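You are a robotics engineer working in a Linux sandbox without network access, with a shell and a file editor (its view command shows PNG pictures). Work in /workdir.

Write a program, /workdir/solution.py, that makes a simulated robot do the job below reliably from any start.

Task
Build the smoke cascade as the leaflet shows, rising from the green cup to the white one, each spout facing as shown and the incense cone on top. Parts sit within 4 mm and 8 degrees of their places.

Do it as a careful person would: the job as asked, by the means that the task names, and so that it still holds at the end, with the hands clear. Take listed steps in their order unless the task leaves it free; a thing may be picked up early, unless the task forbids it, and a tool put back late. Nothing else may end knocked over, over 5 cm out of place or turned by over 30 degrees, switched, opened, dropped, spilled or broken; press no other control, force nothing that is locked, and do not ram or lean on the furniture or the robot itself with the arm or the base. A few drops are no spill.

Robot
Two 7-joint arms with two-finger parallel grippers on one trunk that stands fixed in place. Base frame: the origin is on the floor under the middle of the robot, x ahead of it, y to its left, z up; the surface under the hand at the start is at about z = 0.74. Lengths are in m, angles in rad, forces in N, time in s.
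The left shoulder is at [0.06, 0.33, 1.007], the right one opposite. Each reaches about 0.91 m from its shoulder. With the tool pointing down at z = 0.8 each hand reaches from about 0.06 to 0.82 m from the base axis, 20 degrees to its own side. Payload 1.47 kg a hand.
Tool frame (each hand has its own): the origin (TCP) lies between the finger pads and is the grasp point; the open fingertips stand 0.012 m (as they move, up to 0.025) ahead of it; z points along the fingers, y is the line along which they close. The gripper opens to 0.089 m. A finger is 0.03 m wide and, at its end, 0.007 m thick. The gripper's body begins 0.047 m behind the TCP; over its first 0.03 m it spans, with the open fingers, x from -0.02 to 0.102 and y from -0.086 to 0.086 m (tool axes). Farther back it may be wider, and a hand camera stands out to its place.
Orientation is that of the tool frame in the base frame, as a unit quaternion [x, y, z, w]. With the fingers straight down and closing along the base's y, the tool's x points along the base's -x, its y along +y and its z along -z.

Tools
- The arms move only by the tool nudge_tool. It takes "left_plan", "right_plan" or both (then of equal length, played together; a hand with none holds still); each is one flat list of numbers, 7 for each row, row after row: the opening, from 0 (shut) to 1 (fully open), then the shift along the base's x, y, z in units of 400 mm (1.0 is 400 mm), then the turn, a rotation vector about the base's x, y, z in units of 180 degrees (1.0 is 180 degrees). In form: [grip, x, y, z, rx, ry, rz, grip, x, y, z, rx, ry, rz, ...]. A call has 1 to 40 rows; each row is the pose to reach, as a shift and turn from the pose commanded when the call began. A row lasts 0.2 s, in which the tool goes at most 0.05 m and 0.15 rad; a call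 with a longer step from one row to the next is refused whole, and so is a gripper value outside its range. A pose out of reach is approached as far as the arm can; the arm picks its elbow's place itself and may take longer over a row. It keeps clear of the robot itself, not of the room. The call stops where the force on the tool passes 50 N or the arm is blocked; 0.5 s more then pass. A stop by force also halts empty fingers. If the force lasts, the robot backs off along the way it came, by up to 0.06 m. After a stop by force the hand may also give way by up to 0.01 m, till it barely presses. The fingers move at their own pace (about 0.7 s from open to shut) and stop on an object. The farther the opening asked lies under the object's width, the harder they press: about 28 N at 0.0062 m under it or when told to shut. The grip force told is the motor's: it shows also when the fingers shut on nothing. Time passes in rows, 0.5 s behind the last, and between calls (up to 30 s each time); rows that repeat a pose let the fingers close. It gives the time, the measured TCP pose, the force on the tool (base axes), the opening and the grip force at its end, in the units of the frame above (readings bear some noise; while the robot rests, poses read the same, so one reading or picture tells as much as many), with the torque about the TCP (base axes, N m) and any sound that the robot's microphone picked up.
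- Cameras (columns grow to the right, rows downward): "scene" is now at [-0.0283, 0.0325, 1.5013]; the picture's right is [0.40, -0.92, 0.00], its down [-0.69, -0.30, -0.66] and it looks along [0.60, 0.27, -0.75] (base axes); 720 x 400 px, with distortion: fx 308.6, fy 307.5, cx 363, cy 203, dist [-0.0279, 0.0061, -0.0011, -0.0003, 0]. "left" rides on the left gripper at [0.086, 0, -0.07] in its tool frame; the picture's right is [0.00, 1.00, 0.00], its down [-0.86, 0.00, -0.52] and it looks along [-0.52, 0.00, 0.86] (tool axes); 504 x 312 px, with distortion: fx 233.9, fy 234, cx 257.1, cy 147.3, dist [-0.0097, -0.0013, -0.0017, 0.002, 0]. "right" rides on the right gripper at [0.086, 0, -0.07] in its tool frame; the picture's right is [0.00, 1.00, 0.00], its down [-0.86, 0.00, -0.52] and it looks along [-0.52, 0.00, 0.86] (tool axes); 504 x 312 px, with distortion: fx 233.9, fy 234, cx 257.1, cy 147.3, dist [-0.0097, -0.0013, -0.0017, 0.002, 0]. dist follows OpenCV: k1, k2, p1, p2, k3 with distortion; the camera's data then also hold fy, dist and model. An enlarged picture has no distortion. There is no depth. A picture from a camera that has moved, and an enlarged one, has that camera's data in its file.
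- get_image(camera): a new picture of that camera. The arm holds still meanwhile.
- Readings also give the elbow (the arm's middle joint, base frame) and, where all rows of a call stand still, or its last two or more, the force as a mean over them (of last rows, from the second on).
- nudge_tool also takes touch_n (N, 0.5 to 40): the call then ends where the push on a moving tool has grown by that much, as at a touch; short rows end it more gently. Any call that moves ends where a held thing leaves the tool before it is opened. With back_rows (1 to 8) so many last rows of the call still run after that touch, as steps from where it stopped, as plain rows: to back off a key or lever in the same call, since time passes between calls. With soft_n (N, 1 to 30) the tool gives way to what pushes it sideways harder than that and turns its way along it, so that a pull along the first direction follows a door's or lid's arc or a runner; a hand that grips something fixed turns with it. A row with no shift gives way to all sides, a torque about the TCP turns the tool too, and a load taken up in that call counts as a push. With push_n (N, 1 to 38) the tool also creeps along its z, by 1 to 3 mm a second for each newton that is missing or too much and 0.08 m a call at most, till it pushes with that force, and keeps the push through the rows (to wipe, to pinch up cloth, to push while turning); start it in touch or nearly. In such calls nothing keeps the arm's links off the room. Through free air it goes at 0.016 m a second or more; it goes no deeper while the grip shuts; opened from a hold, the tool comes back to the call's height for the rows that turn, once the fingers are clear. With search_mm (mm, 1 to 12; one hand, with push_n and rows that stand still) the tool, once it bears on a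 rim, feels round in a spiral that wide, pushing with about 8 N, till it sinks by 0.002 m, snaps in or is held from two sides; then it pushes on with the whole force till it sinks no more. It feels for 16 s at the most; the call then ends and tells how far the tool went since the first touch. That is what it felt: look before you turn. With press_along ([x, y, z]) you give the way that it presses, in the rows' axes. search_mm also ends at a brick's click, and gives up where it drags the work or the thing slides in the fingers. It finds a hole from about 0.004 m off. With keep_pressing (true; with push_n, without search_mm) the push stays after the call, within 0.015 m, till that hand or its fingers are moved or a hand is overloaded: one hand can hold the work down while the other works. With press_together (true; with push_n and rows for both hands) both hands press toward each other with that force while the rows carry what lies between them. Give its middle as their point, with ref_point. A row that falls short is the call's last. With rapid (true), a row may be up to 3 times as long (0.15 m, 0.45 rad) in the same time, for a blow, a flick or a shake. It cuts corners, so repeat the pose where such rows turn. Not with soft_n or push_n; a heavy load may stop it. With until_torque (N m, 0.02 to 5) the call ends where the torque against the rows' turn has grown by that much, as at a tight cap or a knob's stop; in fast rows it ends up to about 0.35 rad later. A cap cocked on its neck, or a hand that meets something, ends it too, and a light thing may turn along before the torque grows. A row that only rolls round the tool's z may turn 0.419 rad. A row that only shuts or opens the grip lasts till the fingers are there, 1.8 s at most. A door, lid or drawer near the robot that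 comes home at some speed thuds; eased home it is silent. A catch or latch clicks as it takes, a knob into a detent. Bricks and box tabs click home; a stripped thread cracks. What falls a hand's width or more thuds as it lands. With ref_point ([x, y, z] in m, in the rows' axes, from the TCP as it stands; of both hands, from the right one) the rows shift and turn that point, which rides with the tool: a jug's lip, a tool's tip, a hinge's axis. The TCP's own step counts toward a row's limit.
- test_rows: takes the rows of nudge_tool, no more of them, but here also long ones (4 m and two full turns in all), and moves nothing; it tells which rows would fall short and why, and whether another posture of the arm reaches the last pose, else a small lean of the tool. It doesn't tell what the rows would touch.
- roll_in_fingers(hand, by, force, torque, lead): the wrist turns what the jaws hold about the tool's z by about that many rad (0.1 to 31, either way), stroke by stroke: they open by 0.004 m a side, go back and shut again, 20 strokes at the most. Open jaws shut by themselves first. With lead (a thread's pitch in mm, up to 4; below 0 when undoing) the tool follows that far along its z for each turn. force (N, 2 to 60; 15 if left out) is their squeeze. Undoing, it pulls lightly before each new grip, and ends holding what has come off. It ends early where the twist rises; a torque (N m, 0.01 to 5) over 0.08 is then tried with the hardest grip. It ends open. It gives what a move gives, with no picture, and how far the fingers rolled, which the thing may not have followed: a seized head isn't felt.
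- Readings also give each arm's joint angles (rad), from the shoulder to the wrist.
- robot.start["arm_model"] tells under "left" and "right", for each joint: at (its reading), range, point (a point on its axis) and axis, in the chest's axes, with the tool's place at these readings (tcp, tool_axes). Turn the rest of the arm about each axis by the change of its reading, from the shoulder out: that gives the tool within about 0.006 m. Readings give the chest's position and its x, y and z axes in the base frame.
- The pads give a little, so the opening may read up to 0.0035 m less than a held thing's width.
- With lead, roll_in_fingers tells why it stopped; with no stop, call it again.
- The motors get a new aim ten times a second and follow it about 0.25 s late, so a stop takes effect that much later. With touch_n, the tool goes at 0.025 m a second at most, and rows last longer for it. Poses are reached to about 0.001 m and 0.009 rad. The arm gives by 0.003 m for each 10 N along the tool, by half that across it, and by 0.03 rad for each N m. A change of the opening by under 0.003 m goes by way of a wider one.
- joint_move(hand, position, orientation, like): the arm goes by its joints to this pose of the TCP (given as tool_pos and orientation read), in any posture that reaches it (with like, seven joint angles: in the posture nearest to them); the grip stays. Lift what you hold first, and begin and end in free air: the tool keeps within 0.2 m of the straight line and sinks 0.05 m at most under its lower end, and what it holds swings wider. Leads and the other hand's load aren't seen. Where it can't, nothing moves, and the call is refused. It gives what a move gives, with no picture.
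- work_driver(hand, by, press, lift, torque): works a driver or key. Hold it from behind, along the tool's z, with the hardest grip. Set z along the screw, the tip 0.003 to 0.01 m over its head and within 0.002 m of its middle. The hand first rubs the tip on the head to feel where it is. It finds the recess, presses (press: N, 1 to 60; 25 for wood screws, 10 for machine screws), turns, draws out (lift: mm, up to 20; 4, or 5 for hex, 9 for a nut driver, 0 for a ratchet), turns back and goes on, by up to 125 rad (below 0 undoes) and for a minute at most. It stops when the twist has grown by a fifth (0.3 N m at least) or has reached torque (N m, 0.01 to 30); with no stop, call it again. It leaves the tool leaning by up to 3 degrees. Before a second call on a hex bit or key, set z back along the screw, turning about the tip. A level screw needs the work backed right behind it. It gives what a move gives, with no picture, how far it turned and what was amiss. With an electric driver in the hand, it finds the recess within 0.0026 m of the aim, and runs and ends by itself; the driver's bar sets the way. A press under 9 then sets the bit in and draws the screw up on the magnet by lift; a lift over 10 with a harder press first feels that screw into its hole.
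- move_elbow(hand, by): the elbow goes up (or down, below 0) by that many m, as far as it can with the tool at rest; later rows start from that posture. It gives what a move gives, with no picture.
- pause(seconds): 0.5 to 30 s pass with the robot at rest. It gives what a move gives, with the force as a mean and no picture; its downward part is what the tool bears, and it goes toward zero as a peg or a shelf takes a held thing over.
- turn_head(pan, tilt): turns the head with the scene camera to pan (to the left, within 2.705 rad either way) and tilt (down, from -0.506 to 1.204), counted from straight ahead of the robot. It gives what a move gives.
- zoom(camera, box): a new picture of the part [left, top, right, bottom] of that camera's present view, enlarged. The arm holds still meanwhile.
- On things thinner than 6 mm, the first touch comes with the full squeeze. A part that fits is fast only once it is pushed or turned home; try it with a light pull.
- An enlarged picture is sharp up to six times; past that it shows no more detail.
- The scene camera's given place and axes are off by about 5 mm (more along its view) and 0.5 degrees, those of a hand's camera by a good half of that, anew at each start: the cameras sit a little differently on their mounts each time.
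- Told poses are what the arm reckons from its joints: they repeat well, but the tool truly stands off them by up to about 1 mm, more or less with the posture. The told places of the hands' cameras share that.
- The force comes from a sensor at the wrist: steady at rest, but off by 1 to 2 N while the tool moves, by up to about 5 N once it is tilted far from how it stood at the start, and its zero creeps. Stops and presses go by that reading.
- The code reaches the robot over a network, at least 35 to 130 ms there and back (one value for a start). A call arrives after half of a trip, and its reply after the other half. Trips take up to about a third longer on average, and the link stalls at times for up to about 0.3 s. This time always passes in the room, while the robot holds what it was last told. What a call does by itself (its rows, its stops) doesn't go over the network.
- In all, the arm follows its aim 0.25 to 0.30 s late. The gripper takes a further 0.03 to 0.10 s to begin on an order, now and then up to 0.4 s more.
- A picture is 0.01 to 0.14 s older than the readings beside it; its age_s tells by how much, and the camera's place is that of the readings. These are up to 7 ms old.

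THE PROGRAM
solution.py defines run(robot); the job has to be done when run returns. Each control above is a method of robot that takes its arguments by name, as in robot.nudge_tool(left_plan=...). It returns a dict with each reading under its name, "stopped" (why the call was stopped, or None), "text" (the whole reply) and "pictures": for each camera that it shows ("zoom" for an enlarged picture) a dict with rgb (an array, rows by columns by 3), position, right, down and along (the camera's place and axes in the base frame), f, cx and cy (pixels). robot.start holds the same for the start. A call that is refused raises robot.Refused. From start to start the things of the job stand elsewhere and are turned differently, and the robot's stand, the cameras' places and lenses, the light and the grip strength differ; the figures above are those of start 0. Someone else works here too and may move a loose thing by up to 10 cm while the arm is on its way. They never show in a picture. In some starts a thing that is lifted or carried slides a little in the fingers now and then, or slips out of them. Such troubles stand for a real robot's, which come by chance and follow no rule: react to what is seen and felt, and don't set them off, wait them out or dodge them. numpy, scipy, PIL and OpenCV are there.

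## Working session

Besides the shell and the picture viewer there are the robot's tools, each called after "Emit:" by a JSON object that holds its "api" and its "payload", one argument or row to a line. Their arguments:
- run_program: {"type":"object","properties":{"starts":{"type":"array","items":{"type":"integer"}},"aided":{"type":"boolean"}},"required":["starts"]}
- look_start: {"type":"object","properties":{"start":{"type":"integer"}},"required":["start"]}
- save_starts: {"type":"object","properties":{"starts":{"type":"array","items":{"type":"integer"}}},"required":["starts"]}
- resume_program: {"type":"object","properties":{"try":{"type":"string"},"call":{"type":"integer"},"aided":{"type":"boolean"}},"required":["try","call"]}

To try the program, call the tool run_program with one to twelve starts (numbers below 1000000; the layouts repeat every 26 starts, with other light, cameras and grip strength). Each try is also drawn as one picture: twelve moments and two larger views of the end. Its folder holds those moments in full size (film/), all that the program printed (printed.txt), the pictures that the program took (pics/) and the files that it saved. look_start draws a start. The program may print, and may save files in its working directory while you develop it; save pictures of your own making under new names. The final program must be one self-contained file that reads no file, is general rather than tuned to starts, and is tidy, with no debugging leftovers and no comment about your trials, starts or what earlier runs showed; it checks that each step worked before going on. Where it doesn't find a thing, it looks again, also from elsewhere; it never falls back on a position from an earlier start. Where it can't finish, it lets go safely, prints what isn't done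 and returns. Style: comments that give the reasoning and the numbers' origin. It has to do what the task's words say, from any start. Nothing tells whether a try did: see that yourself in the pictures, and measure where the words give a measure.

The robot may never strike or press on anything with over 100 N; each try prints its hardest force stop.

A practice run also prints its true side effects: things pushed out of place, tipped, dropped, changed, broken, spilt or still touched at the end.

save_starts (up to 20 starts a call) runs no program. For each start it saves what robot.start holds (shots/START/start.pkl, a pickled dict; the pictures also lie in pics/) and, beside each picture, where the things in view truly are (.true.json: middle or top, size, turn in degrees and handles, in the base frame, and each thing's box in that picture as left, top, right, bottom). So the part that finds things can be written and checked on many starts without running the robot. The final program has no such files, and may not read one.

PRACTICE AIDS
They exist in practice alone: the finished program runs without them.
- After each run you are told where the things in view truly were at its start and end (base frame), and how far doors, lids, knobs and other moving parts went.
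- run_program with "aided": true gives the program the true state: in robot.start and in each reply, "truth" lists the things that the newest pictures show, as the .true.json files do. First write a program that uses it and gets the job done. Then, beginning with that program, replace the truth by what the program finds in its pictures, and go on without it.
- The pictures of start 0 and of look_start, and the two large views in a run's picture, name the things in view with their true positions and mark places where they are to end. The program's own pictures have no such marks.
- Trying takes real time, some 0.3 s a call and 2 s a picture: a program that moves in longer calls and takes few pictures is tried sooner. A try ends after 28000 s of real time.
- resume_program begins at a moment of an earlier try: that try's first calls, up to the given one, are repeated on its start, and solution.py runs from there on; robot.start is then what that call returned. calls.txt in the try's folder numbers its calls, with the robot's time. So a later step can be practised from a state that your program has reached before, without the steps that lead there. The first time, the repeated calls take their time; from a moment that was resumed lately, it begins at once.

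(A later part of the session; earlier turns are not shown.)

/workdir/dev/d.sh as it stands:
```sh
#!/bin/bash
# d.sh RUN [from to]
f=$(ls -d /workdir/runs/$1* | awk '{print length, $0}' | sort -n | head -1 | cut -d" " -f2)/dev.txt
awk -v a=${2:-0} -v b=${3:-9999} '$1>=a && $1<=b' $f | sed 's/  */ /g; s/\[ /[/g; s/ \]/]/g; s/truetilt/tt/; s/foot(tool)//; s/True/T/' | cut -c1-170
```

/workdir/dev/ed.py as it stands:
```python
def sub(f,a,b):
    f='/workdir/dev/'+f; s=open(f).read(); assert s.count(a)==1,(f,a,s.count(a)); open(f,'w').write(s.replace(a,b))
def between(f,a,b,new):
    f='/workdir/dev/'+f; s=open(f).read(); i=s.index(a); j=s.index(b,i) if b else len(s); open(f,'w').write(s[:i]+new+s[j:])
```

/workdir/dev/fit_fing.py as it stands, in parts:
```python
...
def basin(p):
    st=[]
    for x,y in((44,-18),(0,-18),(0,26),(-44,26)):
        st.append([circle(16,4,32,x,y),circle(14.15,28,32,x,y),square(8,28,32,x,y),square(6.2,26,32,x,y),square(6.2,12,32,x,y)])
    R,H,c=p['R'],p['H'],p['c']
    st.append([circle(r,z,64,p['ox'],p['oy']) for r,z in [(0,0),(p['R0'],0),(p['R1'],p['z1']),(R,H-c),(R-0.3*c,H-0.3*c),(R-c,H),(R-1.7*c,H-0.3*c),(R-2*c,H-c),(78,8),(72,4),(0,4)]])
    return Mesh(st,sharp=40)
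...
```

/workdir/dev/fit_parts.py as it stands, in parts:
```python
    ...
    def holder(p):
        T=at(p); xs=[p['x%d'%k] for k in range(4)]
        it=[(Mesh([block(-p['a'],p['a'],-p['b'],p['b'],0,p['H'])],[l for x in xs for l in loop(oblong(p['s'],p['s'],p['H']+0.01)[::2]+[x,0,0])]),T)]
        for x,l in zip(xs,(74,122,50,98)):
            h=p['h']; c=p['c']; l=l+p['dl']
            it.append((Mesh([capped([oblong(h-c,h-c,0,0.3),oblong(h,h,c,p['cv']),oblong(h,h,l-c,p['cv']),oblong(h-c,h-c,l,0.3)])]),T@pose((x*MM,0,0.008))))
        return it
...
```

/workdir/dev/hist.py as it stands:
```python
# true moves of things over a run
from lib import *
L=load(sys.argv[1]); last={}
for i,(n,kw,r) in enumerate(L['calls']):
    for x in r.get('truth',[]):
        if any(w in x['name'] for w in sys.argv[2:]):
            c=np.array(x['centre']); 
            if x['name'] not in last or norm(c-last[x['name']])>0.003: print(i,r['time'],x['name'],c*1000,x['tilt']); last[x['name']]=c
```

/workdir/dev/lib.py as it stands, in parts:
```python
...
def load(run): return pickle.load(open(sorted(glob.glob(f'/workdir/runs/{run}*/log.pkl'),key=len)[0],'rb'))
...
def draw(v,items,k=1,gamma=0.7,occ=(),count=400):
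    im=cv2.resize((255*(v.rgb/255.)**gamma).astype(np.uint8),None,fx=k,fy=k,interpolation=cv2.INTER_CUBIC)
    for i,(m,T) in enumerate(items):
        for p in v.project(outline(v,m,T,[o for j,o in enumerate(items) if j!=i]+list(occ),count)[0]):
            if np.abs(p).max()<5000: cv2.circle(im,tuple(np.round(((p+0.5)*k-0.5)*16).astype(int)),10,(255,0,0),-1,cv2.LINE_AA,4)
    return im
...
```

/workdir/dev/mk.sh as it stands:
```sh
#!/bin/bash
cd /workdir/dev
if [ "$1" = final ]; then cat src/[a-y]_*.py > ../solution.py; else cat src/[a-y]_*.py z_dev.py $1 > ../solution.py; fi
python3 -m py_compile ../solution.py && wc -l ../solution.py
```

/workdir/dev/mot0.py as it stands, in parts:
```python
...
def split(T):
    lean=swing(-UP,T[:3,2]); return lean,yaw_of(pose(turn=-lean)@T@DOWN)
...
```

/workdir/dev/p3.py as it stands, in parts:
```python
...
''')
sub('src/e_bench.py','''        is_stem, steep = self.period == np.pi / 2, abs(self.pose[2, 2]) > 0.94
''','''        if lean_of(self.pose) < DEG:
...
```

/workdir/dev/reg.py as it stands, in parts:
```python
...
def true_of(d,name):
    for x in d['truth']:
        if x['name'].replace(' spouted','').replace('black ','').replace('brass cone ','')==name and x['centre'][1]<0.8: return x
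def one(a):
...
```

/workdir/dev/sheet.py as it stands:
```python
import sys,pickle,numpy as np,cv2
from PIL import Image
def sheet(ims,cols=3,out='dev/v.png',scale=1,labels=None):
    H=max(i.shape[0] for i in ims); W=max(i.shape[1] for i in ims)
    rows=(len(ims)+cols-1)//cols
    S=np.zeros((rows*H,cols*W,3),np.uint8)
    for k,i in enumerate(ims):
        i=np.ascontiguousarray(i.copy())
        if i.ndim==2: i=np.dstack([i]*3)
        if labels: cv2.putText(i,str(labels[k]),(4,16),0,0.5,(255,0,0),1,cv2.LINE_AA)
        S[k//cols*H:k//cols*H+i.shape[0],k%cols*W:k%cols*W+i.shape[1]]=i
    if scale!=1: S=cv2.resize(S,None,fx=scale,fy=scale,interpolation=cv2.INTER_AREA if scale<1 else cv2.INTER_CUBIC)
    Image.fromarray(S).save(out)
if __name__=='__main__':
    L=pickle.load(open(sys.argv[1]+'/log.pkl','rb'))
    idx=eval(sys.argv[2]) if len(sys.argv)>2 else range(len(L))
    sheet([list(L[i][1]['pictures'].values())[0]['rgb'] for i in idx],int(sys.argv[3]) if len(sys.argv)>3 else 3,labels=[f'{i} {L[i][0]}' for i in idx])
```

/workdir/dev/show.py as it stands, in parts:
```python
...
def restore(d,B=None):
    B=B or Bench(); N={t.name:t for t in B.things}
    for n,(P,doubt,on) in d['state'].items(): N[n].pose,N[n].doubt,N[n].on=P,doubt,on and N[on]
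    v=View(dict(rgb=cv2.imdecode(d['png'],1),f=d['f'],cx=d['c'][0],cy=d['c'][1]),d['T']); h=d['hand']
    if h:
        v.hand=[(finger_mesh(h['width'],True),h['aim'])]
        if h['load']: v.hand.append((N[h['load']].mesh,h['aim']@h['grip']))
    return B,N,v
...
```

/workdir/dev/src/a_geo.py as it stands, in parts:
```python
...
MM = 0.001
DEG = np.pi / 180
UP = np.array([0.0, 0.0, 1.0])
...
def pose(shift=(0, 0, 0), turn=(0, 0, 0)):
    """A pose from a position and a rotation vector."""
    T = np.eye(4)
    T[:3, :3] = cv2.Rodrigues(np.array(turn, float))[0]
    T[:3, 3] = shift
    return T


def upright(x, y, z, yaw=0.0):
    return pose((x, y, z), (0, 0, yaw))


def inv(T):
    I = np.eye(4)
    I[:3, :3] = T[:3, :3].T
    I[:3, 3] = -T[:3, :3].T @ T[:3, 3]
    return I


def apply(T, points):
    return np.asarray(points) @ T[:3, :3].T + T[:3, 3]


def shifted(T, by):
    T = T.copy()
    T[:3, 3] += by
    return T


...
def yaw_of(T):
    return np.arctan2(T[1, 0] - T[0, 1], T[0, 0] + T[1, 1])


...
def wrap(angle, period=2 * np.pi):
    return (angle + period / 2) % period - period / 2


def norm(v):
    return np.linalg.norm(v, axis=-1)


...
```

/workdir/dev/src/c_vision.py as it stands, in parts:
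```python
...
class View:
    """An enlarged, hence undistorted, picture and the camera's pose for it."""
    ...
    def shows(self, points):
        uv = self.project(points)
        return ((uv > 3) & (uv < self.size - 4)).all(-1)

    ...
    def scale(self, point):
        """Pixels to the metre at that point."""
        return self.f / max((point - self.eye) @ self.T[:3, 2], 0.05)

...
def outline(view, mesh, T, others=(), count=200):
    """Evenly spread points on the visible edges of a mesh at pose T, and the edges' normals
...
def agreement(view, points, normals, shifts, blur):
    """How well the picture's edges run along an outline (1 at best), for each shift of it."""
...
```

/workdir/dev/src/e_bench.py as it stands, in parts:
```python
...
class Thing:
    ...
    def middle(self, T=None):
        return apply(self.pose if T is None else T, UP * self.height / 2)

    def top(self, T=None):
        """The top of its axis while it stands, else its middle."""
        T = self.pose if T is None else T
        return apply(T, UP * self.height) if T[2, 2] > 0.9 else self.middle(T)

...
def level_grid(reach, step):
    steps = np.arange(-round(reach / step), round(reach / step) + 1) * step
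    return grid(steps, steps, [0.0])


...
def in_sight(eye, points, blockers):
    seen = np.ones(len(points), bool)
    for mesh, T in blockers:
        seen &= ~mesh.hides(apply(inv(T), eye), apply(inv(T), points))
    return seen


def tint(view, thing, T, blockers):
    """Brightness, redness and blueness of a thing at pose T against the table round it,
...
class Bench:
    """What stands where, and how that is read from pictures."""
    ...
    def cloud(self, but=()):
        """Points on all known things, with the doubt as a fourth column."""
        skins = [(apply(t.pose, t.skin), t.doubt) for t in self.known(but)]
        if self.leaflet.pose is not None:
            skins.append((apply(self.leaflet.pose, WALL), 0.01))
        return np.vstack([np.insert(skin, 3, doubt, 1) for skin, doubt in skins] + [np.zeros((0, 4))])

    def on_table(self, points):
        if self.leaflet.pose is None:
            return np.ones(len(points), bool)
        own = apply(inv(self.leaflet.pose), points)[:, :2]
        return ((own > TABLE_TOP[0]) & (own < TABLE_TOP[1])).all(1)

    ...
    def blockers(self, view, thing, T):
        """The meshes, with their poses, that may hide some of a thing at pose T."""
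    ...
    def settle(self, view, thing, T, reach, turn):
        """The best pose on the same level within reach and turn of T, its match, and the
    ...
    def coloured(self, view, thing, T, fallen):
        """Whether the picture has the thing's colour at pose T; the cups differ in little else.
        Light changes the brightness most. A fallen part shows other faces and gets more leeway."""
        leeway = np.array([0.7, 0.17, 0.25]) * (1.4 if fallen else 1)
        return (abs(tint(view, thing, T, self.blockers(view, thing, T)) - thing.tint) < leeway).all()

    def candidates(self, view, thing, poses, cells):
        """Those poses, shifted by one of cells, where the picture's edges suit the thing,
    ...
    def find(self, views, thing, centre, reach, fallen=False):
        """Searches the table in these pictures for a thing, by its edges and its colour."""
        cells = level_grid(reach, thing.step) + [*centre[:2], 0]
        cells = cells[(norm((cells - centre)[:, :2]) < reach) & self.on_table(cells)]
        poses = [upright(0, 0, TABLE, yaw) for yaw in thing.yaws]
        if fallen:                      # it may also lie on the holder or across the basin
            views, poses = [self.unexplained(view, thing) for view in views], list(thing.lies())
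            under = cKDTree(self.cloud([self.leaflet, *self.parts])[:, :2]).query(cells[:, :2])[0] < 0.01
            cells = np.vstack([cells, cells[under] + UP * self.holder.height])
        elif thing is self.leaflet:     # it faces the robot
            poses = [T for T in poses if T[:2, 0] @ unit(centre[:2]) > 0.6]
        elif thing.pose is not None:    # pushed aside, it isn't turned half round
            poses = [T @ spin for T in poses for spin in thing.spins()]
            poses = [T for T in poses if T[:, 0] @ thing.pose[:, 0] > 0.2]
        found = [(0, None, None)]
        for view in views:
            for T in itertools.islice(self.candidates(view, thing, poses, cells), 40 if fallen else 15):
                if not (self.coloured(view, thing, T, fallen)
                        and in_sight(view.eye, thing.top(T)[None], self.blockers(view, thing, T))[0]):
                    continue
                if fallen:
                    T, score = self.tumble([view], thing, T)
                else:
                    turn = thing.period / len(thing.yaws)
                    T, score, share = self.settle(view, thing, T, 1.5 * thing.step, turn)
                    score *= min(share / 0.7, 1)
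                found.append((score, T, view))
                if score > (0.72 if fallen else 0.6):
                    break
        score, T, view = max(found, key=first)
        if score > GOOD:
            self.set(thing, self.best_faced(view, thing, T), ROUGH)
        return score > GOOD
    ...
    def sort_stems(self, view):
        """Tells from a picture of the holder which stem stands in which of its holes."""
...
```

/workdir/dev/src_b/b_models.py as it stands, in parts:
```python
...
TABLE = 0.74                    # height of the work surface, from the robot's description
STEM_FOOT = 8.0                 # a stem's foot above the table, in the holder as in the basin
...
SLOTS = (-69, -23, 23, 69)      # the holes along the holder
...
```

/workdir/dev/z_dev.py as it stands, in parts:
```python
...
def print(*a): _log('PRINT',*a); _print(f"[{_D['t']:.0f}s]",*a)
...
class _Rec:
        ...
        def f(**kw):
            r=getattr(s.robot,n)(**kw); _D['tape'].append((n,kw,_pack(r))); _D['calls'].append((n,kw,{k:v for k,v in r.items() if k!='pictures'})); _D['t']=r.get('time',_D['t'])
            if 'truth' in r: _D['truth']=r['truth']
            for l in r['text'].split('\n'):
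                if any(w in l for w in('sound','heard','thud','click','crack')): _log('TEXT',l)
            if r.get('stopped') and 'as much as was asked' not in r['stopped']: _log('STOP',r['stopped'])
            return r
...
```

```bash
cd /workdir/dev; ./d.sh 033_start36 0 53 | cut -c1-130; grep -n "white cup" ../runs/033_start36/dev.txt | head -5 | cut -c1-160
```

```text
 4.3 #6 calib left T [2.8 3.4 0.7 0.1 -0. -0.1]
 17.3 #14 calib right T [1.1 4.1 -0.6 -0. -0.1 0.2]
 27.2 #19 v0 find basin T 2.7s lean0 err [3.8 4.3 1.] 0.5 tt 0
 29.9 #22 v1 find leaflet T 0.5s lean0 
 31.7 #28 v5 find stem holder T 6.4s lean0 
 31.7 #28 v5 find green cup T 4.1s lean0 err [-2.2 6.8 0.2] -15.0 tt 0
 31.7 #28 v5 find yellow cup T 2.4s lean0 err [-0. 1.3 0.2] -5.0 tt 0
 31.7 #28 v5 find blue cup T 2.3s lean0 err [6.1 7.6 0.1] 0.8 tt 0
 31.7 #28 v5 find white cup T 6.7s lean0 
 31.7 #28 v5 find collar T 1.2s lean0 err [7. 5.6 0.6] 0.0 tt 0
 31.7 #28 v5 find incense cone T 0.6s lean0 err [6.5 4.5 0.3] -0.0 tt 0
 52.8 #31 v6 track basin T m0.75 sh1.00 d[-3.4 -3.1] -0.4 err [0.4 1.2 1.] 0.2 tt 0
9:  31.7 #28 v5 find white cup True 6.7s lean0 
83: 343.5 #244 v56 find white cup True 5.4s lean11 
86: 356.4 #249 v59 pin white cup False 16.6s lean72 up10.8  13:0.15 9:0.19 11:0.18 8:0.19 134:0.16 61:0.07 72:0.27 164:0.15 20:0.18
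87: 373.9 #251 v61 find white cup True 7.5s lean73 
90: 390.0 #255 v64 pin white cup False 17.0s lean99 up-25.3  74:0.32 97:0.27 86:0.28 161:0.21 170:0.24 109:0.33 173:0.17 170:0.18 99:0.35
```

```bash
cd /workdir/dev; cat > q3.py <<'EOF'
from lib import *
L=load('033_start36'); V=L['vis']
def mk(d):
    v=View(dict(f=d['f'],cx=d['c'][0],cy=d['c'][1],rgb=cv2.imdecode(d['png'],1)),d['T']); return v
B=Bench(); N={t.name:t for t in B.things}
for n,(P,d,on) in V[6]['state'].items(): N[n].pose,N[n].doubt,N[n].on=P,d,on and N[on]
t=N['white cup']; print(t.pose[:3,3]); F=t.pose; t.pose=None
for n in('collar','incense cone'): N[n].pose=None
views=[mk(V[i]) for i in range(2,6)]
T0=upright(0.693,0.343,TABLE,98*DEG)
centre=B.basin.middle()
cells = level_grid(0.6, t.step) + [*centre[:2], 0]
cells = cells[(norm((cells - centre)[:, :2]) < 0.6) & B.on_table(cells)]
print('on table',B.on_table(T0[:3,3][None]),apply(inv(B.leaflet.pose),T0[:3,3]))
poses = [upright(0, 0, TABLE, yaw) for yaw in t.yaws]
for k,v in enumerate(views):
    for i,T in enumerate(itertools.islice(B.candidates(v,t,poses,cells),40)):
        near=norm((T-T0)[:3,3])<0.02 or norm((T-F)[:3,3])<0.02
        if near:
            c=B.coloured(v,t,T,False); P,s,sh=B.settle(v,t,T,1.5*t.step,t.period/8)
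            print(k,i,T[:3,3],c,tint(v,t,T,B.blockers(v,t,T)),round(s,2),round(sh,2),in_sight(v.eye,t.top(T)[None],B.blockers(v,t,T)))
ims=[draw(v,[(t.mesh,F),(t.mesh,shifted(T0,[0,0.06,0]))],1,1.0,count=60) for v in views]
cv2.imwrite('v.png',np.vstack([np.hstack(ims[:2]),np.hstack(ims[2:])])[...,::-1])
EOF
OMP_NUM_THREADS=1 python3 q3.py
```

```text
[0.63 0.04 0.74]
on table [ True] [0.07 0.34 0.  ]
3 0 [0.68 0.34 0.74] True [-0.22 -0.   -0.07] 0.4 1.0 [ True]
3 2 [0.63 0.04 0.74] True [-0.66  0.01  0.  ] 0.51 0.58 [ True]
3 18 [0.7  0.35 0.74] True [-0.06 -0.   -0.05] 0.7 1.0 [ True]
```

View /workdir/dev/v.png

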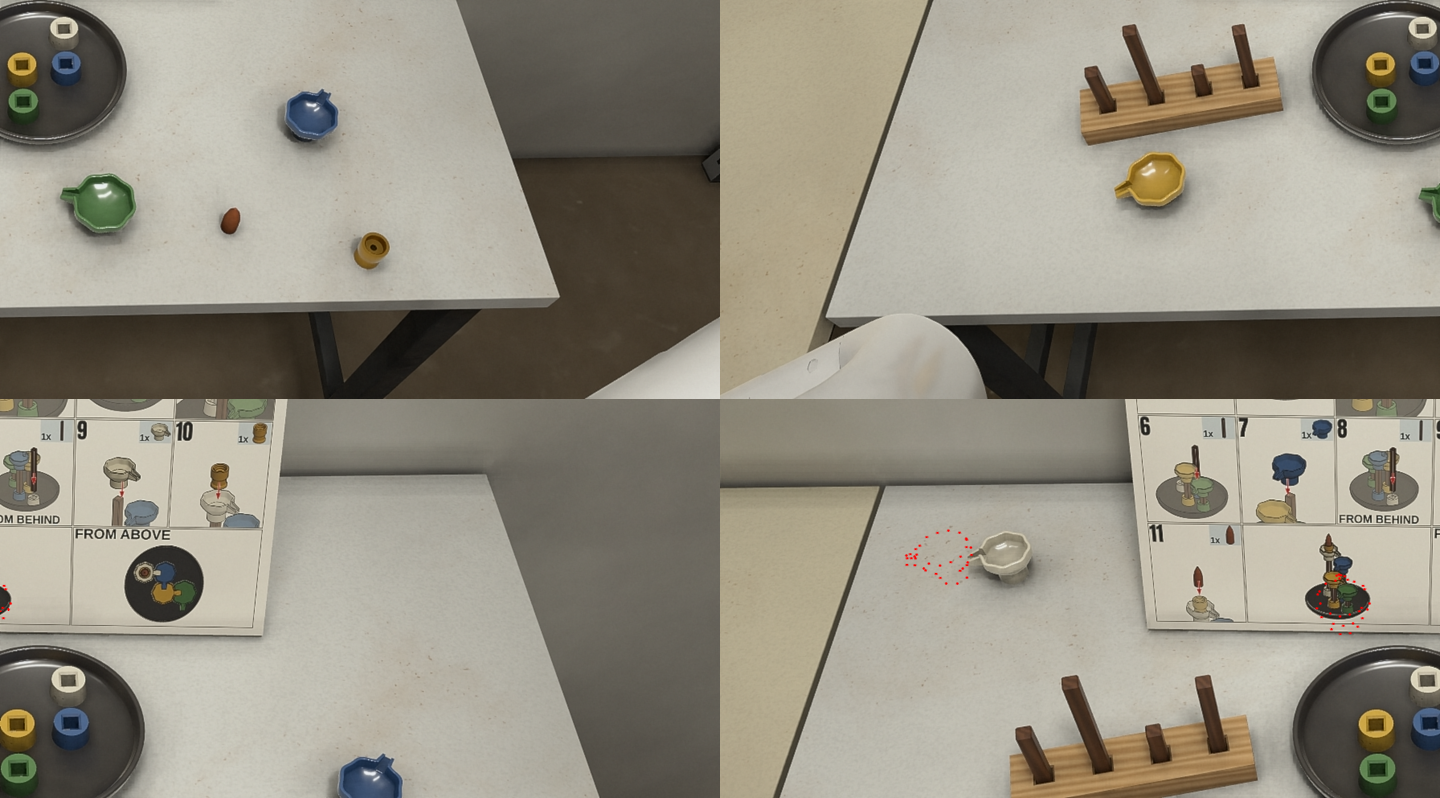

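```bash
cd /workdir/dev; cat reg2.py; ls ../runs | tr '\n' ' '; ls ../shots | wc -l
```

```text
# re-run logged fallen searches / pin-downs: python3 reg2.py find|pin PATTERN...
from reg import *
def one2(a):
    kind,f,k=a; L=pickle.load(open(f,'rb')); B=Bench(); V=L['vis']; run=f.split('/')[3]; out=[]; i=0; n=0
    while i<len(V):
        d=V[i]; grp=[d]
        while i+len(grp)<len(V) and V[i+len(grp)]['kind']==d['kind'] and V[i+len(grp)]['t']==d['t'] and V[i+len(grp)]['name']==d['name']: grp.append(V[i+len(grp)])
        i0=i; i+=len(grp)
        if d['kind']!=kind or d['name'] in('basin','leaflet','stem holder'): continue
        n+=1
        if n%2!=k: continue
        views=[restore(g,B)[2] for g in grp]; N={t.name:t for t in B.things}; t=N[d['name']]; x=None
        for g in V[i0:i0+6]:
            if g['name']==d['name']: x=x or true_of(g,d['name'])
        t0=time.time(); res=[]; B.tumble=lambda *a:(res.append(Bench.tumble(B,*a)),res[-1])[1]
        ok=B.find(views,t,*d['extra'],fallen=True) if kind=='find' else B.pin_down(views,t)
        T,m=max(res,key=second,default=(np.eye(4),0)); T=t.pose if ok else T
        e=lambda T:'?' if x is None else '-' if T is None else f"{norm(apply(T,t.corners.mean(0))-x['centre'])*1000:.0f}"
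        print(f"{run[1:3]}/{run[-2:]}:{i0} {t.name:13} v{len(views)} {'OK' if ok else 'no'} m{m:.2f} n{len(res)} err {e(T)} (was {e(d.get('out'))}) lean {lean_of(T)/DEG:.0f}/{x and round(x['tilt'])} z{(t.bottom(T)-TABLE)*1000:.0f}/{x and round((x['foot_top_z'][0]-TABLE)*1000)} {time.time()-t0:.0f}s",flush=True)
if __name__=='__main__':
    fs=[f for p in sys.argv[2:] for f in sorted(glob.glob(f'/workdir/runs/{p}*/log.pkl'))]
    Pool(2).map(one2,[(sys.argv[1],f,k) for f in fs for k in(0,1)],1)
002_start1 004_start1 005_start1 006_start1 007_start1 008_start1 009_start1 010_start1 011_start1 012_start26 012_start28 012_start29 012_start32 012_start33 012_start35 012_start39 012_start42 012_start45 012_start47 012_start49 012_start50 013_start26 014_start26 015_start26 015_start27 016_start27 017_start27 018_start27 018_start28 018_start29 018_start30 018_start31 018_start32 019_start27 020_start27 020_start30 020_start34 020_start36 021_start37 021_start38 021_start40 021_start41 021_start43 021_start44 021_start45 021_start46 021_start47 021_start48 021_start49 021_start50 022_start38 023_start38 024_start40 024_start41 024_start45 024_start47 024_start48 024_start49 025_start27 025_start30 025_start36 025_start45 026_start53 026_start56 026_start62 026_start71 027_start53 027_start56 027_start62 027_start68 028_start27 028_start30 028_start36 029_start1 029_start16 029_start4 030_start1 030_start10 030_start19 031_start1 031_start10 031_start13 031_start16 031_start19 031_start4 032_start10 032_start31 032_start44 033_start24 033_start36 033_start45 033_start9 26
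```

```bash
cd /workdir/dev; cat reg.py | head -14; cat > reg4.py <<'EOF'
# re-run the survey's head search for the loose parts on all logged tiles
from reg import *
def one4(f):
    L=pickle.load(open(f,'rb')); V=L['vis']; run=f.split('/')[3]; B=Bench(); out=[]
    idx=[i for i,d in enumerate(V) if d['kind']=='find' and d['name']=='stem holder'][:4]
    if len(idx)<4: return []
    try: views=[restore(V[i],B)[2] for i in idx]
    except Exception as e: return []
    tr={}
    for c in L['calls']:
        for x in c[2].get('truth',[]): tr.setdefault(x['name'].replace(' spouted','').replace('black ','').replace('brass cone ',''),x)
    centre=B.basin.middle(); t0=time.time()
    if B.find(views,B.holder,centre,0.55): B.sort_stems(max(views, key=lambda view: view.shows(apply(B.holder.pose, B.holder.skin) + UP * 0.05).sum()))
    for t in B.parts:
        if t not in B.stems: B.find(views,t,centre,0.6)
    for t in B.parts+[B.holder]:
        if t.name not in tr: continue
        e=999 if t.pose is None else norm(apply(t.pose,t.corners.mean(0))-tr[t.name]['centre'])*1000
        y=0 if t.pose is None or not t.period else wrap(yaw_of(t.pose)-tr[t.name]['yaw']*DEG,t.period)/DEG
        out.append((run,t.name,e,y,time.time()-t0))
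    return out
if __name__=='__main__':
    fs=[f for p in sys.argv[1:] for f in sorted(glob.glob(f'/workdir/runs/{p}*/log.pkl'))]
    R=[x for r in Pool(2).map(one4,fs,1) for x in r]; E=np.array([x[2:] for x in R])
    print(len({x[0] for x in R}),'surveys',len(R),'things; err 50/95%',np.percentile(E[:,0],[50,95]),'yaw>23:',(abs(E[:,1])>23).sum(),'time',E[:,2].mean())
    for x in R:
        if x[2]>18 or abs(x[3])>23: print(x[0],x[1],round(x[2]),round(x[3]))
EOF
OMP_NUM_THREADS=1 timeout 570 python3 reg4.py 019 02[0-9] 03
```

```text
# re-run logged vision calls with the current source: python3 reg.py KIND PATTERN...
from show import *
from multiprocessing import Pool
import os; os.environ['OMP_NUM_THREADS']='1'; cv2.setNumThreads(1)
def true_of(d,name):
    for x in d['truth']:
        if x['name'].replace(' spouted','').replace('black ','').replace('brass cone ','')==name and x['centre'][1]<0.8: return x
def one(a):
    kind,f=a; L=pickle.load(open(f,'rb')); B=Bench(); out=[]; V=L.get('vis',[]); run=f.split('/')[3]
    for i,d in enumerate(V):
        if d.get('kind')!=kind or d['name']=='leaflet': continue
        x=true_of(d,d['name'])
        if x is None: continue
        _,N,v=restore(d,B); t=N[d['name']]; t0=time.time()
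55 surveys 605 things; err 50/95% [ 7.71 19.6 ] yaw>23: 9 time 12.52174239946791
021_start47 incense cone 19 0
024_start41 green cup 5 180
024_start47 incense cone 19 0
025_start27 green cup 20 90
027_start53 white cup 999 0
028_start27 green cup 16 54
028_start27 white cup 999 0
029_start1 shortest stem 999 0
029_start1 green cup 30 139
029_start1 short stem 999 0
029_start1 long stem 999 0
029_start1 longest stem 999 0
029_start1 white cup 306 -11
029_start1 incense cone 322 0
029_start1 stem holder 999 0
029_start16 shortest stem 999 0
029_start16 short stem 999 0
029_start16 long stem 999 0
029_start16 longest stem 999 0
029_start16 stem holder 999 0
029_start4 short stem 45 0
029_start4 longest stem 46 0
029_start4 white cup 425 -54
030_start1 shortest stem 999 0
030_start1 green cup 25 95
030_start1 short stem 999 0
030_start1 long stem 999 0
030_start1 longest stem 999 0
030_start1 white cup 305 -13
030_start1 incense cone 999 0
030_start1 stem holder 999 0
030_start19 short stem 46 0
030_start19 longest stem 45 0
030_start19 white cup 11 -138
031_start1 white cup 999 0
031_start19 white cup 10 -180
033_start36 white cup 310 -97
```

```bash
cd /workdir/dev; cat x8.py; head -c 900 x7.py; cat > q4.py <<'EOF'
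from reg import *
for run in('029_start4','030_start19','031_start19','031_start4'):
    L=load(run); V=L['vis']; B=Bench()
    idx=[i for i,d in enumerate(V) if d['kind']=='find' and d['name']=='stem holder'][:4]
    views=[restore(V[i],B)[2] for i in idx]; centre=B.basin.middle()
    B.find(views,B.holder,centre,0.55)
    view=max(views, key=lambda view: view.shows(apply(B.holder.pose, B.holder.skin) + UP * 0.05).sum())
    holes = [B.holder.pose @ pose((x * MM, 0, STEM_FOOT * MM)) for x in SLOTS]
    scores = np.zeros((4, 4))
    for (i, stem), (j, hole) in itertools.product(enumerate(B.stems), enumerate(holes)):
        points, normals = outline(view, stem.mesh, hole, count=400)
        end = points[:, 2] > stem.top(hole)[2] - 6 * MM
        scores[i, j] = agreement(view, points[end], normals[end], level_grid(3 * MM, MM), 0.5 * MM * view.scale(hole[:3, 3])).max()
    print(run,B.sort_stems(view),[view.shows(s.top()[None])[0] for s in B.stems]); print(scores)
EOF
OMP_NUM_THREADS=1 python3 q4.py
```

```text
# the head's first look misses some things; the job ends after the first tier
_miss={}
@_wrap(Bench,'find')
def _(f,s,views,t,*a,**k):
    if not _miss:
        n=int(sum(_D['b'].robot.start['left_joint angles'])*1e4)
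        _miss.update({x:1 for x in MISS})
    if _miss.get(t.name): _miss[t.name]=0; _log('DROP miss',t.name); return False
    return f(s,views,t,*a,**k)
MISS=['leaflet','stem holder','green cup','incense cone']
@_wrap(Builder,'next_part')
def _(f,s):
    p=f(s); return p if p is not None and s.bench.parts.index(p)<2 else None
# beliefs are shifted, which is as if the thing had been moved the other way
import random
def _shove(b,t,lo=0.03):
    if 'rnd' not in _D: _D['rnd']=random.Random(int(sum(b.robot.start['left_joint angles'])*1e4))
    r=_D['rnd']; B=b.bench; fam=B.family(t); cl=cKDTree(B.cloud(fam)[:,:2])
    for _ in range(200):
        a=r.uniform(0,6.28); d=r.uniform(lo,0.1); v=np.array([np.cos(a),np.sin(a),0])*d
        T=shifted(turned(t.pose,UP*r.uniform(-0.3,0.3),t.middle()),v)
        if cl.query(apply(T,t.skin)[:,:2])[0].min()>0.02 and B.on_table(T[None,:3,3])[0]:
            _log('DROP shove',t.name,v*1000,turn_between(t.pose,T)[2]/DEG); B.set(t,T,t.doubt); return
_seen=set()
@_wrap(Builder,'fetch')
def _(f,s,p):
    if p.name not in _seen and p.name in('shortest stem','long stem','collar','incense cone'): _shove(s,p.base())
    _seen.add(p.name); return f(s,p)
@_wrap(Builder,'insert')
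def _(f,029_start4 False [np.True_, np.False_, np.False_, np.False_]
[[0.13 0.44 0.09 0.05]
 [0.06 0.02 0.01 0.  ]
 [0.71 0.   0.   0.  ]
 [0.   0.   0.   0.  ]]
030_start19 False [np.True_, np.False_, np.True_, np.False_]
[[0.17 0.59 0.   0.  ]
 [0.18 0.23 0.   0.  ]
 [0.71 0.   0.   0.  ]
 [0.15 0.   0.   0.  ]]
031_start19 True [np.True_, np.True_, np.True_, np.True_]
[[0.21 0.77 0.24 0.14]
 [0.26 0.17 0.21 0.74]
 [0.66 0.19 0.23 0.11]
 [0.07 0.2  0.83 0.08]]
031_start4 True [np.True_, np.True_, np.True_, np.True_]
[[0.11 0.77 0.01 0.03]
 [0.04 0.08 0.08 0.67]
 [0.78 0.06 0.07 0.06]
 [0.09 0.04 0.78 0.13]]
```

```bash
cd /workdir/dev; python3 - <<'EOF'
from ed import *
sub('src/e_bench.py',"self.settle(view, thing, T, 1.5 * thing.step, turn)","self.settle(view, thing, T, max(1.5 * thing.step, 0.015), turn)")
EOF
OMP_NUM_THREADS=1 timeout 570 python3 reg4.py 019 02[0-8] 03[1-3]
```

```text
50 surveys 550 things; err 50/95% [ 7.71 13.69] yaw>23: 3 time 11.73981198614294
021_start47 incense cone 19 0
024_start47 incense cone 19 0
025_start36 white cup 349 10
027_start53 white cup 240 -51
031_start1 white cup 999 0
031_start19 white cup 10 180
031_start4 blue cup 13 167
```

```bash
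cd /workdir/dev; python3 - <<'EOF'
from ed import *
sub('src/e_bench.py',"""        poses = [upright(0, 0, TABLE, yaw) for yaw in thing.yaws]
        if fallen: ""","""        poses = [upright(0, 0, TABLE, yaw) for yaw in thing.yaws]
        if thing in self.parts and not fallen:      # it stands free, unlike its picture in the leaflet
            cells = cells[cKDTree(self.cloud([thing])[:, :2]).query(cells[:, :2])[0] > thing.width / 2]
        if fallen: """)
EOF
OMP_NUM_THREADS=1 timeout 570 python3 reg4.py 019 02[0-8] 03[1-3]
```

```text
50 surveys 550 things; err 50/95% [ 7.7  13.73] yaw>23: 1 time 8.914545449343594
021_start47 incense cone 19 0
024_start47 incense cone 19 0
026_start53 white cup 999 0
027_start53 white cup 999 0
031_start1 white cup 999 0
031_start19 white cup 8 134
```

```bash
cd /workdir/dev; ./mk.sh; rm -rf src_c; cp -r src src_c
```

```text
1926 ../solution.py
```

Emit:
{"api": "run_program", "payload": {
  "starts": [53,36,47],
  "aided": true
}}

```text
start 53: the program ran to its end; ended at 501 s after 327 calls; force stops 0; side effects: none; picture: runs/034_start53/film.png
truly, at the start (base frame, m): black basin middle [0.533, 0.076, 0.753], turned 177.0 degrees; shortest stem middle [0.689, 0.221, 0.773], turned -84.0 degrees; green spouted cup middle [0.474, -0.322, 0.756], turned -121.0 degrees; short stem middle [0.68, 0.312, 0.785], turned -84.0 degrees; yellow spouted cup middle [0.691, 0.082, 0.756], turned -146.0 degrees; long stem middle [0.693, 0.175, 0.797], turned -84.0 degrees; blue spouted cup middle [0.478, -0.15, 0.756], turned -138.0 degrees; longest stem middle [0.684, 0.267, 0.809], turned -84.0 degrees; white spouted cup middle [0.77, 0.301, 0.756], turned -88.0 degrees; brass cone collar middle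 [0.589, -0.097, 0.753], turned 38.0 degrees; incense cone middle [0.704, -0.149, 0.758], turned -106.0 degrees; raw paste bar middle [0.452, 0.845, 0.746], turned -90.0 degrees; raw paste bar middle [0.405, 0.845, 0.746], turned -90.0 degrees; raw paste bar middle [0.499, 0.845, 0.746], turned -90.0 degrees; raw paste bar middle [0.546, 0.845, 0.746], turned -90.0 degrees; wooden punch middle [0.595, 0.845, 0.756], turned -90.0 degrees
truly, at the end (base frame, m): black basin middle [0.532, 0.077, 0.753], turned 176.0 degrees; shortest stem middle [0.49, 0.097, 0.773], turned -94.0 degrees; green spouted cup middle [0.491, 0.104, 0.803], turned 86.0 degrees; short stem middle [0.533, 0.095, 0.785], turned -4.0 degrees; yellow spouted cup middle [0.528, 0.095, 0.827], turned 176.0 degrees; long stem middle [0.531, 0.05, 0.797], turned 176.0 degrees; blue spouted cup middle [0.531, 0.056, 0.851], turned 86.0 degrees; longest stem middle [0.574, 0.048, 0.809], turned -4.0 degrees; white spouted cup middle [0.569, 0.048, 0.875], turned 176.0 degrees; brass cone collar middle [0.575, 0.047, 0.89], turned 56.0 degrees; incense cone middle [0.574, 0.048, 0.916], turned -89.0 degrees
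[501s] The smoke cascade is built.

start 36: the program ran to its end; ended at 476 s after 334 calls; force stops 0; side effects: none; picture: runs/034_start36/film.png
truly, at the start (base frame, m): black basin middle [0.497, -0.009, 0.753], turned -179.0 degrees; shortest stem middle [0.471, 0.181, 0.773], turned -79.0 degrees; green spouted cup middle [0.343, -0.058, 0.756], turned 72.0 degrees; short stem middle [0.453, 0.271, 0.785], turned -79.0 degrees; yellow spouted cup middle [0.369, 0.219, 0.756], turned 109.0 degrees; long stem middle [0.48, 0.136, 0.797], turned -79.0 degrees; blue spouted cup middle [0.435, -0.27, 0.756], turned -36.0 degrees; longest stem middle [0.462, 0.226, 0.809], turned -79.0 degrees; white spouted cup middle [0.693, 0.349, 0.756], turned 98.0 degrees; brass cone collar middle [0.296, -0.298, 0.753], turned -179.0 degrees; incense cone middle [0.328, -0.178, 0.758], turned 10.0 degrees; leaflet middle [0.708, -0.002, 0.873], turned -92.0 degrees; stem holder middle [0.467, 0.204, 0.752], turned -79.0 degrees
truly, at the end (base frame, m): black basin middle [0.497, -0.009, 0.753], turned -179.0 degrees; shortest stem middle [0.453, 0.008, 0.773], turned 1.0 degrees; green spouted cup middle [0.453, 0.014, 0.803], turned 92.0 degrees; short stem middle [0.497, 0.008, 0.785], turned 2.0 degrees; yellow spouted cup middle [0.49, 0.008, 0.827], turned -178.0 degrees; long stem middle [0.498, -0.035, 0.797], turned -179.0 degrees; blue spouted cup middle [0.497, -0.029, 0.851], turned 91.0 degrees; longest stem middle [0.542, -0.035, 0.809], turned -89.0 degrees; white spouted cup middle [0.536, -0.035, 0.875], turned -178.0 degrees; brass cone collar middle [0.542, -0.035, 0.89], turned -155.0 degrees; incense cone middle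 [0.542, -0.036, 0.916], turned 34.0 degrees
[476s] The smoke cascade is built.

start 47: the program ran to its end; ended at 501 s after 366 calls; force stops 0; side effects: none; picture: runs/034_start47/film.png
truly, at the start (base frame, m): black basin middle [0.494, 0.442, 0.753], turned -136.0 degrees; shortest stem middle [0.383, 0.6, 0.773], turned -12.0 degrees; green spouted cup middle [0.444, 0.259, 0.756], turned 87.0 degrees; short stem middle [0.293, 0.618, 0.785], turned -12.0 degrees; yellow spouted cup middle [0.317, 0.408, 0.756], turned -175.0 degrees; long stem middle [0.428, 0.591, 0.797], turned -12.0 degrees; blue spouted cup middle [0.707, 0.141, 0.756], turned -171.0 degrees; longest stem middle [0.338, 0.609, 0.809], turned -12.0 degrees; white spouted cup middle [0.211, 0.523, 0.756], turned -86.0 degrees; brass cone collar middle [0.659, 0.248, 0.753], turned -49.0 degrees; incense cone middle [0.78, 0.357, 0.758], turned -99.0 degrees; stem holder middle [0.361, 0.605, 0.752], turned -12.0 degrees
truly, at the end (base frame, m): black basin middle [0.494, 0.442, 0.753], turned -136.0 degrees; shortest stem middle [0.45, 0.424, 0.773], turned -46.0 degrees; green spouted cup middle [0.446, 0.429, 0.803], turned 134.0 degrees; short stem middle [0.481, 0.454, 0.785], turned 44.0 degrees; yellow spouted cup middle [0.477, 0.45, 0.827], turned -137.0 degrees; long stem middle [0.512, 0.423, 0.797], turned -136.0 degrees; blue spouted cup middle [0.508, 0.427, 0.851], turned 134.0 degrees; longest stem middle [0.544, 0.453, 0.809], turned 44.0 degrees; white spouted cup middle [0.539, 0.449, 0.875], turned -138.0 degrees; brass cone collar middle [0.544, 0.454, 0.89], turned -28.0 degrees; incense cone middle [0.544, 0.454, 0.916],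 turned -77.0 degrees; stem holder middle [0.361, 0.605, 0.752], turned -12.0 degrees
[276s] Trying again: the fingers shut to 43.1 mm on the blue cup.
[501s] The smoke cascade is built.
```

```bash
cd /workdir/dev; ./d.sh 034_start47 255 320 | cut -c1-150; python3 hist.py 034_start47 "blue spouted cup" | tail -12; python3 hist.py 034_start53 "black basin" | tail
```

```text
 256.5 #203 ease left -1.3 side[0. 0.4] 20 17 15 14/2 14/4 11 9 6 4 2 0 -1/3 -1/5
 257.5 #205 v41 grip long stem w12.1 m0.76 [1.6 0.1 -0.1] [-0. 1. 0.] err [-0.2 0.2 -1.] -0.9 tt 1
 260.7 #208 v42 track basin T m0.75 sh0.20 d[-0.4 0.4] -0.1 err [-0.5 -0.6 1.] -0.8 tt 0
 260.7 #208 v43 track long stem T m0.80 sh0.79 d[-0.5 0.8] 0.6 err [-0.3 0.2 -0.] -0.2 tt 0
 264.8 #210 v44 track blue cup T m0.80 sh1.00 d[-14.2 5.5] -0.1 err [0.2 -0.1 0.1] 0.0 tt 0
 264.8 #210 PLAN blue cup left c0.4 w48 tilt0 post[45.4 -0.] 0.0s
 269.6 #213 v45 track blue cup T m0.72 sh1.00 d[-0.5 0.7] 0.4 err [-0.3 0.5 0.2] 0.4 tt 0
 273.3 #215 lower 25.0 left -0.5 F[-0.2, -0.3, 0.7] side[-0.1 -0.1]
 275.8 #217 PRINT Trying again: the fingers shut to 43.1 mm on the blue cup.
 275.8 #217 STATE
 279.1 #220 v46 track blue cup False m0.11 sh1.00 d[21.3 -9.2] -14.0 err [-37.1 30.6 0.2] -16.5 tt 0
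 283.2 #222 v47 track blue cup False m0.12 sh1.00 d[15.9 -32.3] -32.9 err [-42. 9.3 0.2] -35.5 tt 0
 285.4 #224 v48 find blue cup T 2.9s lean1 err [1.2 -0.4 1.4] -0.1 tt 0
 294.2 #228 v49 pin blue cup T 6.2s lean0 up0.0 err [1.2 -0.1 0.1] 0.0 tt 0 0:0.80 6:0.67 10:0.59 13:0.57 13:0.60 0:0.80 174:0.37 4:0.76 50:0.49
 303.8 #230 v51 track basin T m0.78 sh0.64 d[0.2 -0.7] 0.3 err [-0.3 -1.3 1.] -0.5 tt 0
 309.2 #232 v52 track basin T m0.71 sh0.77 d[0.1 -1.1] -0.2 err [-0.2 -2.3 1.] -0.7 tt 0
 309.2 #232 AUDIT 2 green cup T 0.63/1.5
 309.2 #232 AUDIT 2 yellow cup T 0.77/2.0
 309.2 #232 PLAN blue cup left c2.0 w48 tilt-16 post[47.7 -0.1] 0.0s
 314.1 #234 v53 track blue cup T m0.76 sh1.00 d[-0.9 -0.1] -0.1 err [0.3 -0.2 0.2] -0.0 tt 0
 317.8 #236 lower 25.0 left 0.1 F[0.2, 0.1, 0.2] side[0. -0.4]
0 2.0 blue spouted cup [707. 141. 756.] 0
213 270.9 blue spouted cup [765. 103. 756.] 0
237 320.6 blue spouted cup [765. 103. 784.] 0
238 322.9 blue spouted cup [765. 103. 809.] 0
239 326.1 blue spouted cup [498. 448. 900.] 0
240 327.1 blue spouted cup [498. 448. 874.] 0
242 329.5 blue spouted cup [507. 427. 870.] 1
243 330.5 blue spouted cup [508. 427. 864.] 1
245 332.5 blue spouted cup [508. 427. 859.] 1
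247 334.6 blue spouted cup [508. 427. 855.] 1
248 335.6 blue spouted cup [508. 427. 852.] 1
0 1.8 black basin [533.  76. 753.] 0
```

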